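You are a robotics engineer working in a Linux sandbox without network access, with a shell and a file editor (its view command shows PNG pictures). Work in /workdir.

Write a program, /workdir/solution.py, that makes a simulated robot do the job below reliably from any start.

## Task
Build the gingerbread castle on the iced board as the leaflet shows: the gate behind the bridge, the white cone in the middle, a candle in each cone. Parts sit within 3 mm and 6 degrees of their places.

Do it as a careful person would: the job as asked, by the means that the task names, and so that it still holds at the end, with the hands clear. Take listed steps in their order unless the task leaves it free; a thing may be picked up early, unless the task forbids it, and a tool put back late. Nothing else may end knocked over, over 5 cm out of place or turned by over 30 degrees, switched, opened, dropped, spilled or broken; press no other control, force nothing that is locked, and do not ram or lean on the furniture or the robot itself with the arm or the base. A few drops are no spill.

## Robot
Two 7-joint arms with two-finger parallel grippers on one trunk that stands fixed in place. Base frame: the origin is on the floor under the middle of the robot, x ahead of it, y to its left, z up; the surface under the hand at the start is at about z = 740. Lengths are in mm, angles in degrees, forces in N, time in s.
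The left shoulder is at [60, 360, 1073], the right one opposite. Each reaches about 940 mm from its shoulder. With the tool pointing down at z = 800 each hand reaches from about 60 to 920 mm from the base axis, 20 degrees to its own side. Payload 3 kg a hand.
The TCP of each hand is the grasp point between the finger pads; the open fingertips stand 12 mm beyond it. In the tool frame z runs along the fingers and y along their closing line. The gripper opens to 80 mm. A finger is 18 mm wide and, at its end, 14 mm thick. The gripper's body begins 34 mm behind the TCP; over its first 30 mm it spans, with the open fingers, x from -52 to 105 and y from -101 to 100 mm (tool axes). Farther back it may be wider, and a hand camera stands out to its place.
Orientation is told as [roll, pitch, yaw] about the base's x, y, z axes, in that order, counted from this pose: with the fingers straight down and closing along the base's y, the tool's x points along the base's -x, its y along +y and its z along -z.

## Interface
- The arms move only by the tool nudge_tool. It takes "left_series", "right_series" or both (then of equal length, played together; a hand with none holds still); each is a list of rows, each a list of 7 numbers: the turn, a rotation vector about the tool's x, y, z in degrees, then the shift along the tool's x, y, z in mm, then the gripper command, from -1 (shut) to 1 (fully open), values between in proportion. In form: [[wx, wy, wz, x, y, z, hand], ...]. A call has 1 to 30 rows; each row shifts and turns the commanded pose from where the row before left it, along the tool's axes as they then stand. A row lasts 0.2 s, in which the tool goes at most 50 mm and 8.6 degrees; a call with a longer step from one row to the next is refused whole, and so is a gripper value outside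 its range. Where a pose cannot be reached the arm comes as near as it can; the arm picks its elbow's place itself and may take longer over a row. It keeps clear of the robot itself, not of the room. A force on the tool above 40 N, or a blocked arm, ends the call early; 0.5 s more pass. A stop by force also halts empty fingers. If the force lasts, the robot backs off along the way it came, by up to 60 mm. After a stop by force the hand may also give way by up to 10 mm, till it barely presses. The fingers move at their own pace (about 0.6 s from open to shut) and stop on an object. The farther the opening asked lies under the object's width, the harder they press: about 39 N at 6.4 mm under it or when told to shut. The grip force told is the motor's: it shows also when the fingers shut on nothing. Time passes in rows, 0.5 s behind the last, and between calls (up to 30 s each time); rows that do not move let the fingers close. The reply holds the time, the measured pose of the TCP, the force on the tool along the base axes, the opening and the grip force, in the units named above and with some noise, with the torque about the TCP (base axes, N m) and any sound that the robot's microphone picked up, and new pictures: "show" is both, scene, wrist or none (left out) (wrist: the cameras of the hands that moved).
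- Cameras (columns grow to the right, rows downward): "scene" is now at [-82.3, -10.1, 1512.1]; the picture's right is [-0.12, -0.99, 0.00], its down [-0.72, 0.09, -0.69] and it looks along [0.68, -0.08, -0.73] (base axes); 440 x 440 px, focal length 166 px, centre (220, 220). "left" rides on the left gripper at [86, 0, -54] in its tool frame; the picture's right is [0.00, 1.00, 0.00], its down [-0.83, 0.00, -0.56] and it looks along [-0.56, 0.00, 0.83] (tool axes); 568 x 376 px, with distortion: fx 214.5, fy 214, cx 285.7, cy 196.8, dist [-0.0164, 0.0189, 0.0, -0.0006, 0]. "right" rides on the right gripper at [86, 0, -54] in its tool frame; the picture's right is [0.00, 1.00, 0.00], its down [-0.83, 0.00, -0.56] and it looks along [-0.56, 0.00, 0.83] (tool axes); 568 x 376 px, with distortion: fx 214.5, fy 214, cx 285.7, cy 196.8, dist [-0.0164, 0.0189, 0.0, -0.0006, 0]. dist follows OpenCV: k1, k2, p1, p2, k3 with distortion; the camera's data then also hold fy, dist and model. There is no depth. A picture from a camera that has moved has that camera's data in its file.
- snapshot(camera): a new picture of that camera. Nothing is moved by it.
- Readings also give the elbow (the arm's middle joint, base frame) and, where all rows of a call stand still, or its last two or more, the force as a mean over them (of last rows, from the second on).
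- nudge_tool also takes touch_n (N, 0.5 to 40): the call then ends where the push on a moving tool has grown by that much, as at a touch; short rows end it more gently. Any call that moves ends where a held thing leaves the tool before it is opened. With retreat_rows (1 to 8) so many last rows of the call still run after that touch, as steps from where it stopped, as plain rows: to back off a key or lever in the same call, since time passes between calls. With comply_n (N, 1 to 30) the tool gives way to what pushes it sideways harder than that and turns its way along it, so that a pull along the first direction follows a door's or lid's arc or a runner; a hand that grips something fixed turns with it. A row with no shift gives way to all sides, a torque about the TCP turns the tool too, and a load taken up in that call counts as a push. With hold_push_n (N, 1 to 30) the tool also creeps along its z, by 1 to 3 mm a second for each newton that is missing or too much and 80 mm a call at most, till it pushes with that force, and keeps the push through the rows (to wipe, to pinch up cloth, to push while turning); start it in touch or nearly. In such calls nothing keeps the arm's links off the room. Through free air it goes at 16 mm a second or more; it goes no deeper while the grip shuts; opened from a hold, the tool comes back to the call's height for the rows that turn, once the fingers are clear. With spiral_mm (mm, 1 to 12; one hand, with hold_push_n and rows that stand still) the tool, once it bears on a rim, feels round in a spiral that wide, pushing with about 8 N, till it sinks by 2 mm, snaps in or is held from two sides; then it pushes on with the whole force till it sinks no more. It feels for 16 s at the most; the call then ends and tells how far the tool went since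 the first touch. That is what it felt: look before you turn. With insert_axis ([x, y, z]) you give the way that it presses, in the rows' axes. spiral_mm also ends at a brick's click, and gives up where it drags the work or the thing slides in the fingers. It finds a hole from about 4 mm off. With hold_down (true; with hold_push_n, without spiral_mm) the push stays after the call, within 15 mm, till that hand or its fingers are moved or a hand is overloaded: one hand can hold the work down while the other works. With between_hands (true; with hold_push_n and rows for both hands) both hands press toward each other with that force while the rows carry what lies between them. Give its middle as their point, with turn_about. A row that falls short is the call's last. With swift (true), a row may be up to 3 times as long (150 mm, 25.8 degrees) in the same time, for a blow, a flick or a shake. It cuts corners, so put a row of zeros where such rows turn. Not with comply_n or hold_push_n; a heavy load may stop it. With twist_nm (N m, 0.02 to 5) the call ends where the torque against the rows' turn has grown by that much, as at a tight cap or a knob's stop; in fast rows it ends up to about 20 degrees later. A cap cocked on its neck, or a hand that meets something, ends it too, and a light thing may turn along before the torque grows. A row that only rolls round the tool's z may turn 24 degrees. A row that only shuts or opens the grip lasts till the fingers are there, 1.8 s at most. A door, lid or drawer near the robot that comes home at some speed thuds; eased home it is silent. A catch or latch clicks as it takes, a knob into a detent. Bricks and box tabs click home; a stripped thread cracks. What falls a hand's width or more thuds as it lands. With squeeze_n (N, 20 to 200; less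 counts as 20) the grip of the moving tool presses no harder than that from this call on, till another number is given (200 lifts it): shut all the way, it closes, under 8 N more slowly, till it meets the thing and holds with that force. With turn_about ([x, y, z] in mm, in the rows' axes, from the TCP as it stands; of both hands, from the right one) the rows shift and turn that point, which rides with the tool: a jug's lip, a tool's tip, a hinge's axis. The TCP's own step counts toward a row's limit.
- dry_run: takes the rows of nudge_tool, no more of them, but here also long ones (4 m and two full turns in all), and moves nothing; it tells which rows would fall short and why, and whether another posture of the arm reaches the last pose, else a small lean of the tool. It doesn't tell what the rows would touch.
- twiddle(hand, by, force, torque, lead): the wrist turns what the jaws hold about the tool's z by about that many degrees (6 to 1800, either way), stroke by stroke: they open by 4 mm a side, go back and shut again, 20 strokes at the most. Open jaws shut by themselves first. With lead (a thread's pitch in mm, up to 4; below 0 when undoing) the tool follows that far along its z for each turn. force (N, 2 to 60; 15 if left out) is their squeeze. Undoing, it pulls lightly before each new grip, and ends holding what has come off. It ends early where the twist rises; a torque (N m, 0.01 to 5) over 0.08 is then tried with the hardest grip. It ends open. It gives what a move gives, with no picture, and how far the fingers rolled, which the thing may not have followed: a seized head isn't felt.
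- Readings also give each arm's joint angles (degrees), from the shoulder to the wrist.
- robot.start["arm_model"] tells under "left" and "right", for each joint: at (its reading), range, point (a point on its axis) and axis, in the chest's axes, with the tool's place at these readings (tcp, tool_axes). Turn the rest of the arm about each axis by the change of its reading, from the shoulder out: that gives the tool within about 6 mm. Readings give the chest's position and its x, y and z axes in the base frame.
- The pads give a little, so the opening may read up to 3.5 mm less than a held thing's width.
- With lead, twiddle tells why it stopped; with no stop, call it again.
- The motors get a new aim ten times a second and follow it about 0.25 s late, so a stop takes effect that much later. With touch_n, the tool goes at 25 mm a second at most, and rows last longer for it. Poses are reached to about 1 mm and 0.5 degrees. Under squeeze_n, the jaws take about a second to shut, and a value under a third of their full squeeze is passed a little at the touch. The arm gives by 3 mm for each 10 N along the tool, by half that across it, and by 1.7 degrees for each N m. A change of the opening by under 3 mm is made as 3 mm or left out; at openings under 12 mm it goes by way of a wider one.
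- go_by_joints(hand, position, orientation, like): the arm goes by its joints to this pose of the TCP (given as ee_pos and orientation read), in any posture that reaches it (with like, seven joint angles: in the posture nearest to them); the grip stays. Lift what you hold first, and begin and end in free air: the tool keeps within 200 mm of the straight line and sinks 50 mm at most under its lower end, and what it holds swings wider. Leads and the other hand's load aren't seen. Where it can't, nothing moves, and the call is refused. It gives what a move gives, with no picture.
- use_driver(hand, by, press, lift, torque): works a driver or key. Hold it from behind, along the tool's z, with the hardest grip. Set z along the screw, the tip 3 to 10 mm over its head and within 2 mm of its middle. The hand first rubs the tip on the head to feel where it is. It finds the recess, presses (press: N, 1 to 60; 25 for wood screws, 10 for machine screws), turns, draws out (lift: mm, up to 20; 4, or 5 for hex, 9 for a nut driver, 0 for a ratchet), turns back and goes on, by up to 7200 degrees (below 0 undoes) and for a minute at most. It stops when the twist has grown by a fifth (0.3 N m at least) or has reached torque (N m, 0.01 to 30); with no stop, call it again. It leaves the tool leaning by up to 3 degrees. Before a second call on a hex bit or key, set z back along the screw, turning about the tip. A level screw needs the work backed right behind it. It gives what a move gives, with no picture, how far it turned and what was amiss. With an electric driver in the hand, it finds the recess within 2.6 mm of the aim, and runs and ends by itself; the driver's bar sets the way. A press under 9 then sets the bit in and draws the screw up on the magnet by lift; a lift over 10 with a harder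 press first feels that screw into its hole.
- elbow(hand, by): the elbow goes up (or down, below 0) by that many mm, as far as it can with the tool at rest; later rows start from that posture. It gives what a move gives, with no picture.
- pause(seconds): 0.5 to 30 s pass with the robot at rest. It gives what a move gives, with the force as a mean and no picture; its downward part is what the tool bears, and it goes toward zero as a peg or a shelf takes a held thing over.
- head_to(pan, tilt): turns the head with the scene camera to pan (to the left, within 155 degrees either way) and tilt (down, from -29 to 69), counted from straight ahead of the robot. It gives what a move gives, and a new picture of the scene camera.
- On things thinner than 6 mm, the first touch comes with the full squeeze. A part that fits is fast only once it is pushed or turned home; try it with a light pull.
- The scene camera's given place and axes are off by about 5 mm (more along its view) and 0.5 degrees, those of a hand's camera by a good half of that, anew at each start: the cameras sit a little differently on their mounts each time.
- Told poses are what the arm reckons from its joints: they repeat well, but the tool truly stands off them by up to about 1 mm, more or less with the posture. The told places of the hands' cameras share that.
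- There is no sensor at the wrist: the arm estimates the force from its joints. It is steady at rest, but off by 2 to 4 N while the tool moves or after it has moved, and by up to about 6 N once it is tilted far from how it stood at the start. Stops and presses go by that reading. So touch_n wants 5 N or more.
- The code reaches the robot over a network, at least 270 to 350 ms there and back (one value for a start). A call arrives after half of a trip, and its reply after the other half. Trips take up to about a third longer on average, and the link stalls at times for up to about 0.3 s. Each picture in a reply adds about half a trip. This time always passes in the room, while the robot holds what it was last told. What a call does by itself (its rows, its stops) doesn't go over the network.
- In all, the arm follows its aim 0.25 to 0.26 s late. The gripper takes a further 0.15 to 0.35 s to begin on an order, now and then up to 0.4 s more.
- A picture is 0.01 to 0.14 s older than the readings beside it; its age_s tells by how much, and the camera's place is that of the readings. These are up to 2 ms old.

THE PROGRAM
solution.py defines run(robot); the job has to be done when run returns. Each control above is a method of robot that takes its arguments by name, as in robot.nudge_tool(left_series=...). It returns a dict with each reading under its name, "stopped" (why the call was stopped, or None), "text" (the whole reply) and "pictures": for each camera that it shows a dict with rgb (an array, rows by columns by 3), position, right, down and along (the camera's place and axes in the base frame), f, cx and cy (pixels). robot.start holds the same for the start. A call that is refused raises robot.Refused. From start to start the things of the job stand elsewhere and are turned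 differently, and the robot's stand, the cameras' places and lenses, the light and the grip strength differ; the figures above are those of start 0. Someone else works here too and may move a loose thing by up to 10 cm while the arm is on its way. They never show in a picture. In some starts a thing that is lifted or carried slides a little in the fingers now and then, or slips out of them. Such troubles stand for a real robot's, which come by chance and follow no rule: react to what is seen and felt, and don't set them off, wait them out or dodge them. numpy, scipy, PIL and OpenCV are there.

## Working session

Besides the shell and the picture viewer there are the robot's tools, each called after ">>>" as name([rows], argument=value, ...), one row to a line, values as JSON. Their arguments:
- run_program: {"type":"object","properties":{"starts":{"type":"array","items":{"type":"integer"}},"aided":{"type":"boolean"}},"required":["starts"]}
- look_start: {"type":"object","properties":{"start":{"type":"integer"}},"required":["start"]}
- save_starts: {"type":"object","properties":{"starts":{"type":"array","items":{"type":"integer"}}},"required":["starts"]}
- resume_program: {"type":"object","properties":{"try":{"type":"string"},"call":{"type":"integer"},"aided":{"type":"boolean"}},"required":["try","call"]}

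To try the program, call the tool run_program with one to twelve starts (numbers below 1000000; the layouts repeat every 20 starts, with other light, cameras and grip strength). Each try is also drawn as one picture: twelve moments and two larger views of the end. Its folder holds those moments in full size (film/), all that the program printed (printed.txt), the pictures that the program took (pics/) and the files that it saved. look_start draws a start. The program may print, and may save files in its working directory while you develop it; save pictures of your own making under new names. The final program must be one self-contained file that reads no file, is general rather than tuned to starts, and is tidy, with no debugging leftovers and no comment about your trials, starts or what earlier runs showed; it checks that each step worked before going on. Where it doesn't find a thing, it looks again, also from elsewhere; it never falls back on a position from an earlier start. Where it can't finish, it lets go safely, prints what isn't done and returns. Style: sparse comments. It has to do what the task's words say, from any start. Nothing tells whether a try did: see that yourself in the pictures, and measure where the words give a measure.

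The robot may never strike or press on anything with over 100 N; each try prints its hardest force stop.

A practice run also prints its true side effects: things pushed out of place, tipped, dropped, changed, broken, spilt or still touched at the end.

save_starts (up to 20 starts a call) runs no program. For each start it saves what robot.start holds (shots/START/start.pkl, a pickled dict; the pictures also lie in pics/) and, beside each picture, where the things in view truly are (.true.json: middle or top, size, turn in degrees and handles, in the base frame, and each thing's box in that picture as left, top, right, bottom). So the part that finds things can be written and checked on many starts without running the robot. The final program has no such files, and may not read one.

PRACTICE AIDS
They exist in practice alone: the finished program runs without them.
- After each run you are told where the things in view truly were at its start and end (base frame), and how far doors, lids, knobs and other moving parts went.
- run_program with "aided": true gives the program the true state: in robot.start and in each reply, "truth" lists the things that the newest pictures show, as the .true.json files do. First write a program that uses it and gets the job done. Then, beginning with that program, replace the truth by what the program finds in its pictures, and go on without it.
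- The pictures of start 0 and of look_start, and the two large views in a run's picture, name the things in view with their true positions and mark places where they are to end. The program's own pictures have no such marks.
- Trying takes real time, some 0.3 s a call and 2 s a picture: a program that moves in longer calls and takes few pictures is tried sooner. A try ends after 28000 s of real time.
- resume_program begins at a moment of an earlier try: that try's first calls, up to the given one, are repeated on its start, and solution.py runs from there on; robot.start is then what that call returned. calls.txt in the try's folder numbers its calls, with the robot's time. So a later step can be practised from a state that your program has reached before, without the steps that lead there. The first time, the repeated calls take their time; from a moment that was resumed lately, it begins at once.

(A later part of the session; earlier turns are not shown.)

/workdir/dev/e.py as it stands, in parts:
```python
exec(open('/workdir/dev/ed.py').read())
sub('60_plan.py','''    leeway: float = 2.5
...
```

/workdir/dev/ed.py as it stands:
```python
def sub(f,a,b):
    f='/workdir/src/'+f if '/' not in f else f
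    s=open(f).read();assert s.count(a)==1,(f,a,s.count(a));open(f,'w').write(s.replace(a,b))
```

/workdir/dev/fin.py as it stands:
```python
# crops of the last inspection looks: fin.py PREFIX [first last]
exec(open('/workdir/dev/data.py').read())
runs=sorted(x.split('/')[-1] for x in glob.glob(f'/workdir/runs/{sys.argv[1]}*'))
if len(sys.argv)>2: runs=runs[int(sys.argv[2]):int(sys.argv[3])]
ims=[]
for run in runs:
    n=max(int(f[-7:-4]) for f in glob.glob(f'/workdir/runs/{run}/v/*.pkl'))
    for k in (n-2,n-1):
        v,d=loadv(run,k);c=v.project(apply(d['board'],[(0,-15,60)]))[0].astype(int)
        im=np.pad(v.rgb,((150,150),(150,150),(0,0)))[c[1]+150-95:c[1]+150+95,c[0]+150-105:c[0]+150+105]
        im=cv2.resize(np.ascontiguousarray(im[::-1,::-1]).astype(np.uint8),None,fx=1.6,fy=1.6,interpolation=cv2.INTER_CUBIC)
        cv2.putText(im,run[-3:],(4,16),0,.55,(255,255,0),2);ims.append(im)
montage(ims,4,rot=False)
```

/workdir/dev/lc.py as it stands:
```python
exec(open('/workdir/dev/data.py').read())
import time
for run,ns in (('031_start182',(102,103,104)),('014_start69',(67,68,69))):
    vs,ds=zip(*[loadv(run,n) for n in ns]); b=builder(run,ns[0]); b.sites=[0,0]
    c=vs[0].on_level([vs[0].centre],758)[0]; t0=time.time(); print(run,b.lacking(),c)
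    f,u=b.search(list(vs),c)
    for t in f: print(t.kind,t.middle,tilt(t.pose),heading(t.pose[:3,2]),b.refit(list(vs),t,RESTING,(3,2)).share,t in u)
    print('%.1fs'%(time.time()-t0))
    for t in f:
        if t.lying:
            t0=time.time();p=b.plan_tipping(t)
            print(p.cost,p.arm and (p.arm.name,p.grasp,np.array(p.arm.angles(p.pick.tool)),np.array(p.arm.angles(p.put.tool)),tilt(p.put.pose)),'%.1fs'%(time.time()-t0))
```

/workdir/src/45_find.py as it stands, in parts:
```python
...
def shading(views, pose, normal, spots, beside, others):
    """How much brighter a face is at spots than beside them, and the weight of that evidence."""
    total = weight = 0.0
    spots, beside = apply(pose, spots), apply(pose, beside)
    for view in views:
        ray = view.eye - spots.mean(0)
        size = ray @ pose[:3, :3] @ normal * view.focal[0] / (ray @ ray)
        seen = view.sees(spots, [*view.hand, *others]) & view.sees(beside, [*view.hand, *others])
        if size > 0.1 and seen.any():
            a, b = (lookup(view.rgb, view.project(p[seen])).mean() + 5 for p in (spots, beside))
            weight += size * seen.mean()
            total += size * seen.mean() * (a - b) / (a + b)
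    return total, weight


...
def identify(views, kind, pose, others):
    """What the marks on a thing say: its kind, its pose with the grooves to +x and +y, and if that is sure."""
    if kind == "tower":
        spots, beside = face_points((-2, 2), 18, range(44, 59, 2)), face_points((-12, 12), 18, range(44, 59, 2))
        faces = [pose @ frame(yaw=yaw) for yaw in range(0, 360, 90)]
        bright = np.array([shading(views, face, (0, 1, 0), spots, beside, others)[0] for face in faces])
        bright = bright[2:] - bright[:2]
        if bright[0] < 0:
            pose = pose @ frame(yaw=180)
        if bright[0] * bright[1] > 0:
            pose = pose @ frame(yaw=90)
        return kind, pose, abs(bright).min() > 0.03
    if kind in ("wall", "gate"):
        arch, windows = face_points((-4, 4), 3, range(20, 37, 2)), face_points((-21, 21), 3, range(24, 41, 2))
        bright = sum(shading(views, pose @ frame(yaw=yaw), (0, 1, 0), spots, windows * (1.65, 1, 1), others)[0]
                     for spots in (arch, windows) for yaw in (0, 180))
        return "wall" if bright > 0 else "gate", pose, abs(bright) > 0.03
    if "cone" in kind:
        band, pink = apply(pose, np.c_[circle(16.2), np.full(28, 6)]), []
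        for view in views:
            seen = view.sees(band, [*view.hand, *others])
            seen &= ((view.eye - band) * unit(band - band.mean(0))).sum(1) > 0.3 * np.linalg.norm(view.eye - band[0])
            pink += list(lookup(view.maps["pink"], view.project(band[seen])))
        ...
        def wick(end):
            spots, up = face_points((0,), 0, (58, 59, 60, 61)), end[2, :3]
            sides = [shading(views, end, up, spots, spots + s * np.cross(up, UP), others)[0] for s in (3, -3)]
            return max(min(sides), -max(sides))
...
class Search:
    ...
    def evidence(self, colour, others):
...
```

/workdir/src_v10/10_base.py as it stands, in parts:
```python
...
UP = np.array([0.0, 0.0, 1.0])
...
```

```bash
cd /workdir && python3 - <<'EOF'
exec(open('dev/ed.py').read())
sub('src/45_find.py','''    """How much brighter a face is at spots than beside them, and the weight of that evidence."""
    total = weight = 0.0
''','''    """How much brighter a face is at spots than beside them, weighted by how well it shows."""
    total = 0.0
''')
sub('src/45_find.py','''            weight += size * seen.mean()
''','')
sub('src/45_find.py','''    return total, weight
''','''    return total
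''')
sub('src/45_find.py','''spots, beside, others)[0] for face in faces])''','''spots, beside, others) for face in faces])''')
sub('src/45_find.py','''windows * (1.65, 1, 1), others)[0]''','''windows * (1.65, 1, 1), others)''')
sub('src/45_find.py','''np.cross(up, UP), others)[0] for s''','''np.cross(up, UP), others) for s''')
EOF
./mk.sh && (timeout 500 python3 dev/ts.py rl 031_start17 2>&1 | cut -c1-200 > /tmp/a.txt & (timeout 500 python3 dev/mc.py bridge 0 6; timeout 200 python3 dev/mc.py tower 12 18; python3 dev/lc.py) > /tmp/b.txt 2>&1; wait); cat /tmp/a.txt /tmp/b.txt
```

```text
1941 solution.py
031_start172 r 9 uns 0 minq 0.58 5s l 11 uns 0 minq 0.50 6s
031_start173 r 9 uns 0 minq 0.55 6s l 11 uns 0 minq 0.52 6s
031_start174 r 9 uns 0 minq 0.57 6s l 11 uns 0 minq 0.46 6s
031_start175 r 9 uns 0 minq 0.49 8s l 11 uns 1 minq 0.55 7s
031_start176 r 9 uns 0 minq 0.58 7s l 11 uns 1 minq 0.53 6s
031_start177 r 9 uns 0 minq 0.58 6s l 11 uns 0 minq 0.40 5s
031_start178 r 9 uns 0 minq 0.53 6s l 11 uns 0 minq 0.53 6s
031_start179 r 9 uns 0 minq 0.54 6s l 11 uns 0 minq 0.51 6s
bridge 0 [122.  15.] gap60 bL17 1s
bridge 1 [91. 30.] gap60 bL17 1s
bridge 2 [94. 51.] gap60 bL17 1s
bridge 3 [ -2. -43.] gap13 bL18 1s
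bridge 4 [98. 46.] gap60 bL17 1s
bridge 5 [16. 50.] gap24 bL18 1s
tower 12 [130. -34.] gap60 tL0 tL0 0s
tower 13 [114. -38.] gap60 tL0 0s
tower 14 [99. -8.] gap27 tR0 tR15 tR29 0s
tower 15 [ -5. -54.] gap12 tL0 0s
tower 16 [ 86. -49.] gap16 tL0 0s
tower 17 [-20.  44.] gap10 tL7 0s
031_start182 Counter({'pink cone': 1}) [501.1  365.83 758.  ]
pink cone [562.43 389.63 759.34] 92.19172853597922 62.57880505447665 0.7268756023161544 False
2.1s
40.93741643616466 ('left', 0, array([  -0.09,  -16.19, -117.4 ,  -74.55]), array([  0.  ,  44.  , -63.  , -19.34]), np.float64(32.000000000183384)) 0.2s
014_start69 Counter({'bridge': 1, 'pink cone': 1}) [688.15  51.05 758.  ]
bridge [609.94 208.92 752.05] 0.00016667620940156265 -143.32854206687122 0.5072455202457087 False
pink cone [575.71 122.65 753.18] 104.08174362836054 -132.80617509435163 0.6616600853853483 False
3.4s
inf None 0.0s
```

>>> run_program(starts=[184,185,186,187,188,189,190,191,192,193,194,195])

```text
start 184: the program ran to its end; ended at 1063 s after 516 calls; force stops 0; side effects: none; picture: runs/034_start184/film.png
truly, at the start (base frame, mm): iced cake board middle [627.0, -92.0, 749.0], turned -83.0 degrees; big gingerbread tower middle [732.0, 243.0, 800.0], turned -93.0 degrees; grooved gingerbread tower middle [737.0, 333.0, 790.0], turned -93.0 degrees; grooved gingerbread tower middle [727.0, 153.0, 790.0], turned -93.0 degrees; grooved gingerbread tower middle [657.0, 338.0, 790.0], turned -3.0 degrees; grooved gingerbread tower middle [647.0, 158.0, 790.0], turned 87.0 degrees; gingerbread gate panel middle [671.0, -378.0, 777.0], turned -89.0 degrees; gingerbread window panel middle [729.0, -377.0, 777.0], turned -89.0 degrees; gingerbread window panel middle [613.0, -379.0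, 777.0], turned -89.0 degrees; gingerbread window panel middle [555.0, -380.0, 777.0], turned -89.0 degrees; pink wafer cone middle [580.0, 342.0, 769.0], turned -93.0 degrees; birthday candle middle [487.0, -301.0, 772.0], turned -89.0 degrees; pink wafer cone middle [570.0, 162.0, 769.0], turned -93.0 degrees; birthday candle middle [488.0, -341.0, 772.0], turned -89.0 degrees; pink wafer cone middle [507.0, 346.0, 769.0], turned -93.0 degrees; birthday candle middle [489.0, -381.0, 772.0], turned -89.0 degrees
truly, at the end (base frame, mm): iced cake board middle [627.0, -92.0, 749.0], turned -83.0 degrees; big gingerbread tower middle [648.0, -90.0, 808.0], turned -83.0 degrees; grooved gingerbread tower middle [702.0, -20.0, 798.0], turned -173.0 degrees; grooved gingerbread tower middle [579.0, -36.0, 798.0], turned -83.0 degrees; grooved gingerbread tower middle [594.0, -158.0, 798.0], turned 7.0 degrees; grooved gingerbread tower middle [717.0, -143.0, 798.0], turned 97.0 degrees; gingerbread gate panel middle [586.0, -97.0, 791.0], turned -83.0 degrees; gingerbread window panel middle [709.0, -83.0, 791.0], turned -83.0 degrees; gingerbread window panel middle [655.0, -151.0, 791.0], turned -173.0 degrees; gingerbread window panel middle [641.0, -28.0, 791.0], turned -173.0 degrees; pink wafer cone middle [594.0, -159.0, 862.0], turned -41.0 degrees; birthday candle middle [702.0, -20.0, 901.0], turned -79.0 degrees; pink wafer cone middle [718.0, -144.0, 862.0], turned -116.0 degrees; birthday candle middle [593.0, -159.0, 901.0], turned -67.0 degrees; pink wafer cone middle [579.0, -35.0, 862.0], turned -131.0 degrees; birthday candle middle [579.0, -35.0, 901.0], turned -52.0 degrees
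Setback: a white cone is not where it was.
The castle is built.
calls [464, 134] clock 1062.6 cpu 84 MB 184

start 185: the program ran to its end; ended at 1010 s after 497 calls; force stops 0; side effects: none; picture: runs/034_start185/film.png
truly, at the start (base frame, mm): iced cake board middle [616.0, -130.0, 749.0], turned -84.0 degrees; big gingerbread tower middle [725.0, 188.0, 800.0], turned -83.0 degrees; grooved gingerbread tower middle [714.0, 278.0, 790.0], turned -83.0 degrees; grooved gingerbread tower middle [735.0, 99.0, 790.0], turned -83.0 degrees; grooved gingerbread tower middle [635.0, 268.0, 790.0], turned 7.0 degrees; grooved gingerbread tower middle [656.0, 90.0, 790.0], turned 97.0 degrees; gingerbread gate panel middle [691.0, -430.0, 777.0], turned -88.0 degrees; gingerbread window panel middle [749.0, -429.0, 777.0], turned -88.0 degrees; gingerbread window panel middle [633.0, -432.0, 777.0], turned -88.0 degrees; gingerbread window panel middle [575.0, -434.0, 777.0], turned -88.0 degrees; pink wafer cone middle [558.0, 259.0, 769.0], turned -83.0 degrees; birthday candle middle [506.0, -356.0, 772.0], turned -88.0 degrees; pink wafer cone middle [579.0, 81.0, 769.0], turned -83.0 degrees; birthday candle middle [508.0, -396.0, 772.0], turned -88.0 degrees; pink wafer cone middle [486.0, 251.0, 769.0], turned -83.0 degrees; birthday candle middle [509.0, -436.0, 772.0], turned -88.0 degrees
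truly, at the end (base frame, mm): iced cake board middle [616.0, -130.0, 749.0], turned -84.0 degrees; big gingerbread tower middle [638.0, -127.0, 808.0], turned -84.0 degrees; grooved gingerbread tower middle [694.0, -59.0, 798.0], turned -174.0 degrees; grooved gingerbread tower middle [570.0, -72.0, 798.0], turned -84.0 degrees; grooved gingerbread tower middle [583.0, -195.0, 798.0], turned 6.0 degrees; grooved gingerbread tower middle [707.0, -182.0, 798.0], turned 96.0 degrees; gingerbread gate panel middle [577.0, -134.0, 791.0], turned -84.0 degrees; gingerbread window panel middle [700.0, -121.0, 791.0], turned -84.0 degrees; gingerbread window panel middle [644.0, -188.0, 791.0], turned -174.0 degrees; gingerbread window panel middle [632.0, -66.0, 791.0], turned -174.0 degrees; pink wafer cone middle [583.0, -194.0, 862.0], turned -61.0 degrees; birthday candle middle [694.0, -59.0, 901.0], turned -67.0 degrees; pink wafer cone middle [707.0, -183.0, 862.0], turned -106.0 degrees; birthday candle middle [707.0, -182.0, 901.0], turned -67.0 degrees; pink wafer cone middle [570.0, -72.0, 862.0], turned -122.0 degrees; pink wafer cone middle [694.0, -60.0, 862.0], turned -63.0 degrees
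The castle is built.
calls [456, 130] clock 1009.7 cpu 84 MB 181

start 186: the program ran to its end; ended at 1039 s after 510 calls; force stops 0; side effects: none; picture: runs/034_start186/film.png
truly, at the start (base frame, mm): iced cake board middle [548.0, -27.0, 749.0], turned -105.0 degrees; big gingerbread tower middle [637.0, 297.0, 800.0], turned -87.0 degrees; grooved gingerbread tower middle [631.0, 387.0, 790.0], turned -87.0 degrees; grooved gingerbread tower middle [642.0, 207.0, 790.0], turned -87.0 degrees; grooved gingerbread tower middle [552.0, 382.0, 790.0], turned 3.0 degrees; grooved gingerbread tower middle [562.0, 203.0, 790.0], turned 93.0 degrees; gingerbread gate panel middle [594.0, -412.0, 777.0], turned -93.0 degrees; gingerbread window panel middle [652.0, -415.0, 777.0], turned -93.0 degrees; gingerbread window panel middle [536.0, -409.0, 777.0], turned -93.0 degrees; gingerbread window panel middle [478.0, -406.0, 777.0], turned -93.0 degrees; pink wafer cone middle [475.0, 378.0, 769.0], turned -87.0 degrees; pink wafer cone middle [486.0, 198.0, 769.0], turned -87.0 degrees; pink wafer cone middle [402.0, 373.0, 769.0], turned -87.0 degrees; pink wafer cone middle [407.0, 283.0, 769.0], turned -87.0 degrees; white wafer cone middle [480.0, 288.0, 769.0], turned -87.0 degrees; chocolate bridge middle [557.0, 292.0, 752.0], turned -87.0 degrees
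truly, at the end (base frame, mm): iced cake board middle [548.0, -27.0, 749.0], turned -105.0 degrees; big gingerbread tower middle [568.0, -33.0, 808.0], turned -105.0 degrees; grooved gingerbread tower middle [644.0, 12.0, 798.0], turned 166.0 degrees; grooved gingerbread tower middle [524.0, 43.0, 798.0], turned -104.0 degrees; grooved gingerbread tower middle [494.0, -77.0, 798.0], turned -15.0 degrees; grooved gingerbread tower middle [613.0, -108.0, 798.0], turned 76.0 degrees; gingerbread gate panel middle [508.0, -16.0, 791.0], turned -104.0 degrees; gingerbread window panel middle [628.0, -48.0, 791.0], turned -104.0 degrees; gingerbread window panel middle [584.0, 28.0, 791.0], turned -15.0 degrees; gingerbread window panel middle [554.0, -92.0, 791.0], turned 165.0 degrees; pink wafer cone middle [525.0, 43.0, 862.0], turned -41.0 degrees; birthday candle middle [493.0, -77.0, 901.0], turned -63.0 degrees; pink wafer cone middle [644.0, 12.0, 862.0], turned -118.0 degrees; birthday candle middle [645.0, 11.0, 901.0], turned -63.0 degrees; pink wafer cone middle [493.0, -77.0, 862.0], turned 138.0 degrees; birthday candle middle [570.0, -33.0, 921.0], turned -63.0 degrees
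The castle is built.
calls [457, 130] clock 1038.5 cpu 78 MB 183

start 187: the program ran to its end; ended at 1073 s after 510 calls; force stops 0; side effects: none; picture: runs/034_start187/film.png
truly, at the start (base frame, mm): iced cake board middle [595.0, -95.0, 749.0], turned -92.0 degrees; big gingerbread tower middle [664.0, 235.0, 800.0], turned -90.0 degrees; grooved gingerbread tower middle [664.0, 325.0, 790.0], turned -90.0 degrees; grooved gingerbread tower middle [663.0, 145.0, 790.0], turned -90.0 degrees; grooved gingerbread tower middle [584.0, 326.0, 790.0], turned 0.0 degrees; grooved gingerbread tower middle [583.0, 146.0, 790.0], turned 90.0 degrees; gingerbread gate panel middle [648.0, -419.0, 777.0], turned -91.0 degrees; gingerbread window panel middle [706.0, -421.0, 777.0], turned -91.0 degrees; gingerbread window panel middle [590.0, -418.0, 777.0], turned -91.0 degrees; gingerbread window panel middle [532.0, -417.0, 777.0], turned -91.0 degrees; pink wafer cone middle [507.0, 326.0, 769.0], turned -90.0 degrees; pink wafer cone middle [506.0, 146.0, 769.0], turned -90.0 degrees; pink wafer cone middle [434.0, 327.0, 769.0], turned -90.0 degrees; pink wafer cone middle [434.0, 237.0, 769.0], turned -90.0 degrees; white wafer cone middle [507.0, 236.0, 769.0], turned -90.0 degrees; chocolate bridge middle [584.0, 236.0, 752.0], turned -90.0 degrees
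truly, at the end (base frame, mm): iced cake board middle [595.0, -95.0, 749.0], turned -92.0 degrees; big gingerbread tower middle [617.0, -95.0, 808.0], turned -92.0 degrees; grooved gingerbread tower middle [681.0, -37.0, 798.0], turned 178.0 degrees; grooved gingerbread tower middle [557.0, -32.0, 798.0], turned -92.0 degrees; grooved gingerbread tower middle [553.0, -155.0, 798.0], turned -2.0 degrees; grooved gingerbread tower middle [677.0, -160.0, 798.0], turned 88.0 degrees; gingerbread gate panel middle [555.0, -92.0, 791.0], turned -93.0 degrees; gingerbread window panel middle [680.0, -98.0, 791.0], turned -93.0 degrees; gingerbread window panel middle [619.0, -34.0, 791.0], turned 178.0 degrees; gingerbread window panel middle [615.0, -157.0, 791.0], turned 178.0 degrees; pink wafer cone middle [558.0, -31.0, 862.0], turned -108.0 degrees; birthday candle middle [558.0, -31.0, 901.0], turned -64.0 degrees; pink wafer cone middle [681.0, -37.0, 862.0], turned -107.0 degrees; birthday candle middle [682.0, -36.0, 901.0], turned -64.0 degrees; pink wafer cone middle [553.0, -155.0, 862.0], turned -169.0 degrees; birthday candle middle [677.0, -160.0, 901.0], turned -79.0 degrees
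Setback: the pink cone is not where it was.
The castle is built.
calls [466, 135] clock 1072.7 cpu 84 MB 199

start 188: the program ran to its end; ended at 1092 s after 527 calls; force stops 0; side effects: none; picture: runs/034_start188/film.png
truly, at the start (base frame, mm): iced cake board middle [595.0, -15.0, 749.0], turned -96.0 degrees; big gingerbread tower middle [668.0, 282.0, 800.0], turned -90.0 degrees; grooved gingerbread tower middle [668.0, 372.0, 790.0], turned -90.0 degrees; grooved gingerbread tower middle [668.0, 192.0, 790.0], turned -90.0 degrees; grooved gingerbread tower middle [588.0, 372.0, 790.0], turned 0.0 degrees; grooved gingerbread tower middle [588.0, 192.0, 790.0], turned 90.0 degrees; gingerbread gate panel middle [613.0, -296.0, 777.0], turned -92.0 degrees; gingerbread window panel middle [671.0, -299.0, 777.0], turned -92.0 degrees; gingerbread window panel middle [555.0, -294.0, 777.0], turned -92.0 degrees; gingerbread window panel middle [497.0, -292.0, 777.0], turned -92.0 degrees; pink wafer cone middle [511.0, 373.0, 769.0], turned -90.0 degrees; birthday candle middle [434.0, -210.0, 772.0], turned -92.0 degrees; pink wafer cone middle [511.0, 193.0, 769.0], turned -90.0 degrees; birthday candle middle [432.0, -249.0, 772.0], turned -92.0 degrees; pink wafer cone middle [438.0, 373.0, 769.0], turned -90.0 degrees; birthday candle middle [431.0, -289.0, 772.0], turned -92.0 degrees
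truly, at the end (base frame, mm): iced cake board middle [595.0, -15.0, 749.0], turned -96.0 degrees; big gingerbread tower middle [616.0, -18.0, 808.0], turned -96.0 degrees; grooved gingerbread tower middle [685.0, 37.0, 798.0], turned 174.0 degrees; grooved gingerbread tower middle [562.0, 51.0, 798.0], turned -96.0 degrees; grooved gingerbread tower middle [672.0, -86.0, 798.0], turned 84.0 degrees; grooved gingerbread tower middle [548.0, -73.0, 798.0], turned -6.0 degrees; gingerbread gate panel middle [555.0, -12.0, 791.0], turned -96.0 degrees; gingerbread window panel middle [610.0, -79.0, 791.0], turned 173.0 degrees; gingerbread window panel middle [622.0, 44.0, 791.0], turned 173.0 degrees; gingerbread window panel middle [679.0, -24.0, 791.0], turned -96.0 degrees; pink wafer cone middle [562.0, 51.0, 862.0], turned -111.0 degrees; birthday candle middle [617.0, -18.0, 921.0], turned -67.0 degrees; pink wafer cone middle [685.0, 37.0, 862.0], turned -97.0 degrees; birthday candle middle [672.0, -87.0, 901.0], turned -82.0 degrees; pink wafer cone middle [548.0, -73.0, 862.0], turned -127.0 degrees; birthday candle middle [548.0, -73.0, 901.0], turned -80.0 degrees
Setback: not sitting right: candle.
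The castle is built.
calls [483, 139] clock 1091.6 cpu 94 MB 199

start 189: the program ran to its end; ended at 1053 s after 506 calls; force stops 0; side effects: none; picture: runs/034_start189/film.png
truly, at the start (base frame, mm): iced cake board middle [603.0, -8.0, 749.0], turned -93.0 degrees; big gingerbread tower middle [673.0, 290.0, 800.0], turned -87.0 degrees; grooved gingerbread tower middle [669.0, 380.0, 790.0], turned -87.0 degrees; grooved gingerbread tower middle [677.0, 200.0, 790.0], turned -87.0 degrees; grooved gingerbread tower middle [589.0, 376.0, 790.0], turned 3.0 degrees; grooved gingerbread tower middle [597.0, 197.0, 790.0], turned 93.0 degrees; gingerbread gate panel middle [679.0, -374.0, 777.0], turned -88.0 degrees; gingerbread window panel middle [737.0, -372.0, 777.0], turned -88.0 degrees; gingerbread window panel middle [621.0, -376.0, 777.0], turned -88.0 degrees; gingerbread window panel middle [563.0, -378.0, 777.0], turned -88.0 degrees; pink wafer cone middle [512.0, 373.0, 769.0], turned -87.0 degrees; pink wafer cone middle [521.0, 193.0, 769.0], turned -87.0 degrees; pink wafer cone middle [439.0, 370.0, 769.0], turned -87.0 degrees; birthday candle middle [497.0, -380.0, 772.0], turned -88.0 degrees; pink wafer cone middle [444.0, 280.0, 769.0], turned -87.0 degrees; birthday candle middle [499.0, -420.0, 772.0], turned -88.0 degrees
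truly, at the end (base frame, mm): iced cake board middle [603.0, -8.0, 749.0], turned -93.0 degrees; big gingerbread tower middle [624.0, -9.0, 808.0], turned -93.0 degrees; grooved gingerbread tower middle [690.0, 49.0, 798.0], turned 176.0 degrees; grooved gingerbread tower middle [566.0, 56.0, 798.0], turned -93.0 degrees; grooved gingerbread tower middle [683.0, -74.0, 798.0], turned 87.0 degrees; grooved gingerbread tower middle [560.0, -68.0, 798.0], turned -3.0 degrees; gingerbread gate panel middle [562.0, -6.0, 791.0], turned -93.0 degrees; gingerbread window panel middle [686.0, -12.0, 791.0], turned -93.0 degrees; gingerbread window panel middle [627.0, 53.0, 791.0], turned 177.0 degrees; gingerbread window panel middle [622.0, -72.0, 791.0], turned 177.0 degrees; pink wafer cone middle [566.0, 56.0, 862.0], turned -45.0 degrees; birthday candle middle [682.0, -74.0, 901.0], turned -75.0 degrees; pink wafer cone middle [690.0, 50.0, 862.0], turned -106.0 degrees; birthday candle middle [566.0, 56.0, 901.0], turned -46.0 degrees; pink wafer cone middle [560.0, -67.0, 862.0], turned -136.0 degrees; birthday candle middle [690.0, 50.0, 901.0], turned -61.0 degrees
The castle is built.
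calls [454, 130] clock 1052.6 cpu 78 MB 184

start 190: the program ran to its end; ended at 1049 s after 509 calls; force stops 0; side effects: none; picture: runs/034_start190/film.png
truly, at the start (base frame, mm): iced cake board middle [626.0, -12.0, 749.0], turned -90.0 degrees; big gingerbread tower middle [728.0, 289.0, 800.0], turned -99.0 degrees; grooved gingerbread tower middle [743.0, 377.0, 790.0], turned -99.0 degrees; grooved gingerbread tower middle [713.0, 200.0, 790.0], turned -99.0 degrees; grooved gingerbread tower middle [664.0, 391.0, 790.0], turned -9.0 degrees; grooved gingerbread tower middle [634.0, 213.0, 790.0], turned 81.0 degrees; gingerbread gate panel middle [690.0, -351.0, 777.0], turned -88.0 degrees; gingerbread window panel middle [748.0, -349.0, 777.0], turned -88.0 degrees; gingerbread window panel middle [632.0, -353.0, 777.0], turned -88.0 degrees; gingerbread window panel middle [574.0, -356.0, 777.0], turned -88.0 degrees; pink wafer cone middle [588.0, 403.0, 769.0], turned -99.0 degrees; birthday candle middle [505.0, -278.0, 772.0], turned -88.0 degrees; pink wafer cone middle [558.0, 226.0, 769.0], turned -99.0 degrees; birthday candle middle [506.0, -318.0, 772.0], turned -88.0 degrees; pink wafer cone middle [516.0, 415.0, 769.0], turned -99.0 degrees; birthday candle middle [508.0, -358.0, 772.0], turned -88.0 degrees
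truly, at the end (base frame, mm): iced cake board middle [626.0, -12.0, 749.0], turned -90.0 degrees; big gingerbread tower middle [648.0, -12.0, 808.0], turned 180.0 degrees; grooved gingerbread tower middle [710.0, 50.0, 798.0], turned -180.0 degrees; grooved gingerbread tower middle [586.0, -74.0, 798.0], turned 0.0 degrees; grooved gingerbread tower middle [586.0, 50.0, 798.0], turned -90.0 degrees; grooved gingerbread tower middle [710.0, -74.0, 798.0], turned 90.0 degrees; gingerbread gate panel middle [585.0, -11.0, 791.0], turned -89.0 degrees; gingerbread window panel middle [649.0, 49.0, 791.0], turned 180.0 degrees; gingerbread window panel middle [710.0, -12.0, 791.0], turned -90.0 degrees; gingerbread window panel middle [648.0, -74.0, 791.0], turned -180.0 degrees; pink wafer cone middle [586.0, -74.0, 862.0], turned 126.0 degrees; birthday candle middle [586.0, 50.0, 901.0], turned -56.0 degrees; pink wafer cone middle [710.0, 50.0, 862.0], turned -114.0 degrees; birthday candle middle [648.0, -11.0, 921.0], turned -57.0 degrees; pink wafer cone middle [586.0, 50.0, 862.0], turned 141.0 degrees; birthday candle middle [710.0, 51.0, 901.0], turned -58.0 degrees
The castle is built.
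calls [456, 130] clock 1048.7 cpu 81 MB 185

start 191: the program ran to its end; ended at 1067 s after 513 calls; force stops 0; side effects: none; picture: runs/034_start191/film.png
truly, at the start (base frame, mm): iced cake board middle [602.0, -86.0, 749.0], turned -101.0 degrees; big gingerbread tower middle [672.0, 211.0, 800.0], turned -88.0 degrees; grooved gingerbread tower middle [669.0, 301.0, 790.0], turned -88.0 degrees; grooved gingerbread tower middle [675.0, 121.0, 790.0], turned -88.0 degrees; grooved gingerbread tower middle [589.0, 298.0, 790.0], turned 2.0 degrees; grooved gingerbread tower middle [595.0, 118.0, 790.0], turned 92.0 degrees; gingerbread gate panel middle [620.0, -405.0, 777.0], turned -94.0 degrees; gingerbread window panel middle [678.0, -409.0, 777.0], turned -94.0 degrees; gingerbread window panel middle [562.0, -401.0, 777.0], turned -94.0 degrees; gingerbread window panel middle [505.0, -396.0, 777.0], turned -94.0 degrees; pink wafer cone middle [512.0, 295.0, 769.0], turned -88.0 degrees; birthday candle middle [445.0, -311.0, 772.0], turned -94.0 degrees; pink wafer cone middle [518.0, 115.0, 769.0], turned -88.0 degrees; birthday candle middle [442.0, -351.0, 772.0], turned -94.0 degrees; pink wafer cone middle [439.0, 293.0, 769.0], turned -88.0 degrees; birthday candle middle [439.0, -391.0, 772.0], turned -94.0 degrees
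truly, at the end (base frame, mm): iced cake board middle [602.0, -86.0, 749.0], turned -101.0 degrees; big gingerbread tower middle [623.0, -90.0, 808.0], turned -101.0 degrees; grooved gingerbread tower middle [551.0, -139.0, 798.0], turned -11.0 degrees; grooved gingerbread tower middle [673.0, -163.0, 798.0], turned 79.0 degrees; grooved gingerbread tower middle [574.0, -17.0, 798.0], turned -101.0 degrees; grooved gingerbread tower middle [696.0, -40.0, 798.0], turned 169.0 degrees; gingerbread gate panel middle [563.0, -78.0, 791.0], turned -101.0 degrees; gingerbread window panel middle [636.0, -28.0, 791.0], turned 169.0 degrees; gingerbread window panel middle [612.0, -150.0, 791.0], turned 169.0 degrees; gingerbread window panel middle [685.0, -101.0, 791.0], turned -101.0 degrees; pink wafer cone middle [575.0, -17.0, 862.0], turned -129.0 degrees; birthday candle middle [623.0, -89.0, 921.0], turned -77.0 degrees; pink wafer cone middle [696.0, -41.0, 862.0], turned -114.0 degrees; birthday candle middle [696.0, -41.0, 901.0], turned -61.0 degrees; pink wafer cone middle [551.0, -139.0, 862.0], turned -173.0 degrees; birthday candle middle [551.0, -139.0, 901.0], turned -76.0 degrees
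Setback: the white cone is not where it was.
The castle is built.
calls [465, 135] clock 1066.6 cpu 80 MB 184

start 192: the program ran to its end; ended at 1050 s after 501 calls; force stops 0; side effects: none; picture: runs/034_start192/film.png
truly, at the start (base frame, mm): iced cake board middle [589.0, 13.0, 749.0], turned -83.0 degrees; big gingerbread tower middle [671.0, 332.0, 800.0], turned -87.0 degrees; grooved gingerbread tower middle [666.0, 422.0, 790.0], turned -87.0 degrees; grooved gingerbread tower middle [676.0, 242.0, 790.0], turned -87.0 degrees; grooved gingerbread tower middle [586.0, 418.0, 790.0], turned 3.0 degrees; grooved gingerbread tower middle [596.0, 238.0, 790.0], turned 93.0 degrees; gingerbread gate panel middle [633.0, -268.0, 777.0], turned -92.0 degrees; gingerbread window panel middle [691.0, -269.0, 777.0], turned -92.0 degrees; gingerbread window panel middle [575.0, -266.0, 777.0], turned -92.0 degrees; gingerbread window panel middle [517.0, -264.0, 777.0], turned -92.0 degrees; pink wafer cone middle [509.0, 413.0, 769.0], turned -87.0 degrees; birthday candle middle [453.0, -183.0, 772.0], turned -92.0 degrees; pink wafer cone middle [519.0, 234.0, 769.0], turned -87.0 degrees; birthday candle middle [452.0, -223.0, 772.0], turned -92.0 degrees; pink wafer cone middle [436.0, 409.0, 769.0], turned -87.0 degrees; birthday candle middle [451.0, -263.0, 772.0], turned -92.0 degrees
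truly, at the end (base frame, mm): iced cake board middle [589.0, 13.0, 749.0], turned -83.0 degrees; big gingerbread tower middle [610.0, 16.0, 808.0], turned -82.0 degrees; grooved gingerbread tower middle [664.0, 85.0, 798.0], turned -172.0 degrees; grooved gingerbread tower middle [542.0, 69.0, 798.0], turned -83.0 degrees; grooved gingerbread tower middle [557.0, -54.0, 798.0], turned 7.0 degrees; grooved gingerbread tower middle [680.0, -37.0, 798.0], turned 97.0 degrees; gingerbread gate panel middle [549.0, 6.0, 791.0], turned -83.0 degrees; gingerbread window panel middle [602.0, 78.0, 791.0], turned -173.0 degrees; gingerbread window panel middle [619.0, -45.0, 791.0], turned -173.0 degrees; gingerbread window panel middle [672.0, 24.0, 791.0], turned -83.0 degrees; pink wafer cone middle [557.0, -53.0, 862.0], turned -126.0 degrees; birthday candle middle [543.0, 68.0, 901.0], turned -71.0 degrees; pink wafer cone middle [680.0, -37.0, 862.0], turned -109.0 degrees; birthday candle middle [663.0, 84.0, 901.0], turned -56.0 degrees; pink wafer cone middle [543.0, 68.0, 862.0], turned -139.0 degrees; birthday candle middle [558.0, -54.0, 901.0], turned -71.0 degrees
Setback: the bridge is not where it was.
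The castle is built.
calls [463, 134] clock 1049.8 cpu 76 MB 184

start 193: the program ran to its end; ended at 1047 s after 500 calls; force stops 0; side effects: none; picture: runs/034_start193/film.png
truly, at the start (base frame, mm): iced cake board middle [624.0, -33.0, 749.0], turned -96.0 degrees; big gingerbread tower middle [735.0, 248.0, 800.0], turned -92.0 degrees; grooved gingerbread tower middle [738.0, 338.0, 790.0], turned -92.0 degrees; grooved gingerbread tower middle [732.0, 158.0, 790.0], turned -92.0 degrees; grooved gingerbread tower middle [659.0, 341.0, 790.0], turned -2.0 degrees; grooved gingerbread tower middle [652.0, 161.0, 790.0], turned 88.0 degrees; gingerbread gate panel middle [677.0, -361.0, 777.0], turned -91.0 degrees; gingerbread window panel middle [735.0, -361.0, 777.0], turned -91.0 degrees; gingerbread window panel middle [619.0, -360.0, 777.0], turned -91.0 degrees; gingerbread window panel middle [561.0, -360.0, 777.0], turned -91.0 degrees; pink wafer cone middle [582.0, 343.0, 769.0], turned -92.0 degrees; birthday candle middle [496.0, -279.0, 772.0], turned -91.0 degrees; pink wafer cone middle [575.0, 164.0, 769.0], turned -92.0 degrees; birthday candle middle [496.0, -319.0, 772.0], turned -91.0 degrees; pink wafer cone middle [509.0, 346.0, 769.0], turned -92.0 degrees; birthday candle middle [495.0, -359.0, 772.0], turned -91.0 degrees
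truly, at the end (base frame, mm): iced cake board middle [624.0, -33.0, 749.0], turned -96.0 degrees; big gingerbread tower middle [645.0, -35.0, 808.0], turned -96.0 degrees; grooved gingerbread tower middle [713.0, 20.0, 798.0], turned 174.0 degrees; grooved gingerbread tower middle [590.0, 32.0, 798.0], turned -96.0 degrees; grooved gingerbread tower middle [701.0, -103.0, 798.0], turned 84.0 degrees; grooved gingerbread tower middle [577.0, -91.0, 798.0], turned -6.0 degrees; gingerbread gate panel middle [584.0, -28.0, 791.0], turned -96.0 degrees; gingerbread window panel middle [640.0, -98.0, 791.0], turned 174.0 degrees; gingerbread window panel middle [707.0, -41.0, 791.0], turned -96.0 degrees; gingerbread window panel middle [652.0, 26.0, 791.0], turned 174.0 degrees; pink wafer cone middle [590.0, 32.0, 862.0], turned -113.0 degrees; birthday candle middle [590.0, 32.0, 901.0], turned -63.0 degrees; pink wafer cone middle [714.0, 20.0, 862.0], turned -98.0 degrees; birthday candle middle [646.0, -35.0, 921.0], turned -67.0 degrees; pink wafer cone middle [577.0, -91.0, 862.0], turned -32.0 degrees; birthday candle middle [714.0, 20.0, 901.0], turned -67.0 degrees
The castle is built.
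calls [457, 131] clock 1046.6 cpu 85 MB 199

start 194: the program ran to its end; ended at 1121 s after 547 calls; force stops 0; side effects: none; picture: runs/034_start194/film.png
truly, at the start (base frame, mm): iced cake board middle [713.0, -188.0, 749.0], turned -83.0 degrees; big gingerbread tower middle [769.0, 117.0, 800.0], turned -92.0 degrees; grooved gingerbread tower middle [773.0, 207.0, 790.0], turned -92.0 degrees; grooved gingerbread tower middle [765.0, 27.0, 790.0], turned -92.0 degrees; grooved gingerbread tower middle [693.0, 210.0, 790.0], turned -2.0 degrees; grooved gingerbread tower middle [685.0, 31.0, 790.0], turned 88.0 degrees; gingerbread gate panel middle [720.0, -490.0, 777.0], turned -91.0 degrees; gingerbread window panel middle [778.0, -491.0, 777.0], turned -91.0 degrees; gingerbread window panel middle [662.0, -489.0, 777.0], turned -91.0 degrees; gingerbread window panel middle [604.0, -488.0, 777.0], turned -91.0 degrees; pink wafer cone middle [616.0, 214.0, 769.0], turned -92.0 degrees; birthday candle middle [539.0, -408.0, 772.0], turned -91.0 degrees; pink wafer cone middle [608.0, 34.0, 769.0], turned -92.0 degrees; birthday candle middle [539.0, -448.0, 772.0], turned -91.0 degrees; pink wafer cone middle [543.0, 217.0, 769.0], turned -92.0 degrees; birthday candle middle [538.0, -488.0, 772.0], turned -91.0 degrees
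truly, at the end (base frame, mm): iced cake board middle [713.0, -188.0, 749.0], turned -83.0 degrees; big gingerbread tower middle [734.0, -186.0, 808.0], turned -83.0 degrees; grooved gingerbread tower middle [666.0, -132.0, 798.0], turned -83.0 degrees; grooved gingerbread tower middle [788.0, -116.0, 798.0], turned -173.0 degrees; grooved gingerbread tower middle [680.0, -255.0, 798.0], turned 7.0 degrees; grooved gingerbread tower middle [804.0, -240.0, 798.0], turned 97.0 degrees; gingerbread gate panel middle [673.0, -193.0, 791.0], turned -83.0 degrees; gingerbread window panel middle [796.0, -180.0, 791.0], turned -83.0 degrees; gingerbread window panel middle [742.0, -247.0, 791.0], turned -173.0 degrees; gingerbread window panel middle [726.0, -124.0, 791.0], turned -173.0 degrees; pink wafer cone middle [666.0, -132.0, 862.0], turned -107.0 degrees; birthday candle middle [681.0, -255.0, 901.0], turned -84.0 degrees; pink wafer cone middle [803.0, -240.0, 862.0], turned -115.0 degrees; birthday candle middle [803.0, -240.0, 901.0], turned -85.0 degrees; pink wafer cone middle [681.0, -255.0, 862.0], turned -84.0 degrees; pink wafer cone middle [789.0, -117.0, 862.0], turned -62.0 degrees
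Setback: the pink cone is not where it was.
The castle is built.
calls [499, 144] clock 1120.4 cpu 88 MB 187

start 195: the program ran to its end; ended at 1034 s after 495 calls; force stops 0; side effects: none; picture: runs/034_start195/film.png
truly, at the start (base frame, mm): iced cake board middle [639.0, -81.0, 749.0], turned -101.0 degrees; big gingerbread tower middle [742.0, 240.0, 800.0], turned -87.0 degrees; grooved gingerbread tower middle [738.0, 330.0, 790.0], turned -87.0 degrees; grooved gingerbread tower middle [746.0, 150.0, 790.0], turned -87.0 degrees; grooved gingerbread tower middle [658.0, 326.0, 790.0], turned 3.0 degrees; grooved gingerbread tower middle [666.0, 146.0, 790.0], turned 93.0 degrees; gingerbread gate panel middle [723.0, -422.0, 777.0], turned -90.0 degrees; gingerbread window panel middle [781.0, -422.0, 777.0], turned -90.0 degrees; gingerbread window panel middle [665.0, -422.0, 777.0], turned -90.0 degrees; gingerbread window panel middle [607.0, -422.0, 777.0], turned -90.0 degrees; pink wafer cone middle [581.0, 323.0, 769.0], turned -87.0 degrees; birthday candle middle [541.0, -342.0, 772.0], turned -90.0 degrees; pink wafer cone middle [589.0, 143.0, 769.0], turned -87.0 degrees; birthday candle middle [541.0, -382.0, 772.0], turned -90.0 degrees; pink wafer cone middle [508.0, 319.0, 769.0], turned -87.0 degrees; birthday candle middle [541.0, -422.0, 772.0], turned -90.0 degrees
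truly, at the end (base frame, mm): iced cake board middle [639.0, -81.0, 749.0], turned -101.0 degrees; big gingerbread tower middle [661.0, -84.0, 808.0], turned -101.0 degrees; grooved gingerbread tower middle [710.0, -157.0, 798.0], turned 79.0 degrees; grooved gingerbread tower middle [611.0, -12.0, 798.0], turned -100.0 degrees; grooved gingerbread tower middle [588.0, -134.0, 798.0], turned -10.0 degrees; grooved gingerbread tower middle [733.0, -35.0, 798.0], turned 170.0 degrees; gingerbread gate panel middle [599.0, -73.0, 791.0], turned -101.0 degrees; gingerbread window panel middle [721.0, -96.0, 791.0], turned -101.0 degrees; gingerbread window panel middle [671.0, -24.0, 791.0], turned 169.0 degrees; gingerbread window panel middle [649.0, -145.0, 791.0], turned 169.0 degrees; pink wafer cone middle [611.0, -11.0, 862.0], turned -53.0 degrees; pink wafer cone middle [733.0, -35.0, 862.0], turned -110.0 degrees; birthday candle middle [612.0, -11.0, 901.0], turned -57.0 degrees; pink wafer cone middle [588.0, -134.0, 862.0], turned -40.0 degrees; birthday candle middle [711.0, -157.0, 901.0], turned -71.0 degrees; pink wafer cone middle [711.0, -157.0, 862.0], turned -53.0 degrees
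The castle is built.
calls [453, 130] clock 1034.0 cpu 80 MB 185
```

```bash
cd /workdir && rm -rf src_v11 && cp -r src src_v11 && python3 dev/fin.py 034 0 6 && cp dev/a.png dev/a1.png && python3 dev/fin.py 034 6 12 && cp dev/a.png dev/a2.png; grep -c SLID runs/034*/log.txt; grep -h "ASKEW\|TROUBLE\|SLID\|thud\|ADOPT" runs/034*/log.txt | cut -c1-200
```

```text
runs/034_start184/log.txt:0
runs/034_start185/log.txt:0
runs/034_start186/log.txt:0
runs/034_start187/log.txt:0
runs/034_start188/log.txt:0
runs/034_start189/log.txt:0
runs/034_start190/log.txt:0
runs/034_start191/log.txt:0
runs/034_start192/log.txt:1
runs/034_start193/log.txt:1
runs/034_start194/log.txt:2
runs/034_start195/log.txt:5
TROUBLE a white cone is not where it was call 251
TROUBLE the pink cone is not where it was call 343
  ASKEW 16 candle [ 0.2  0.3  0.  -0.4 -4.4  0. ] 
TROUBLE not sitting right: candle call 500
TROUBLE the white cone is not where it was call 366
TROUBLE the bridge is not where it was call 242
    SLID white cone [-0.1  0.1 -3.5 -0.   0.2 -0. ]
    SLID candle [ 2.2  0.1 -0.2  0.  -2.6 -0. ]
    SLID keep [  0.1   0.4 -12.5   0.2  -0.   -0.1]
    SLID pink cone [-0.7 -0.  -3.6  0.  -0.1  0. ]
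TROUBLE the pink cone is not where it was call 379
    SLID wall [  0.5   0.3 -12.8   0.2  -0.4  -0.1]
    SLID bridge [ 0.1  0.6 -8.4  0.6 -0.   0. ]
    SLID pink cone [-0.5  0.1 -4.2 -0.1  0.4  0. ]
    SLID candle [ 0.3  0.1  1.7 -0.  -0.4 -0. ]
    SLID candle [  0.5   0.1 -10.3   0.   -0.5  -0. ]
```

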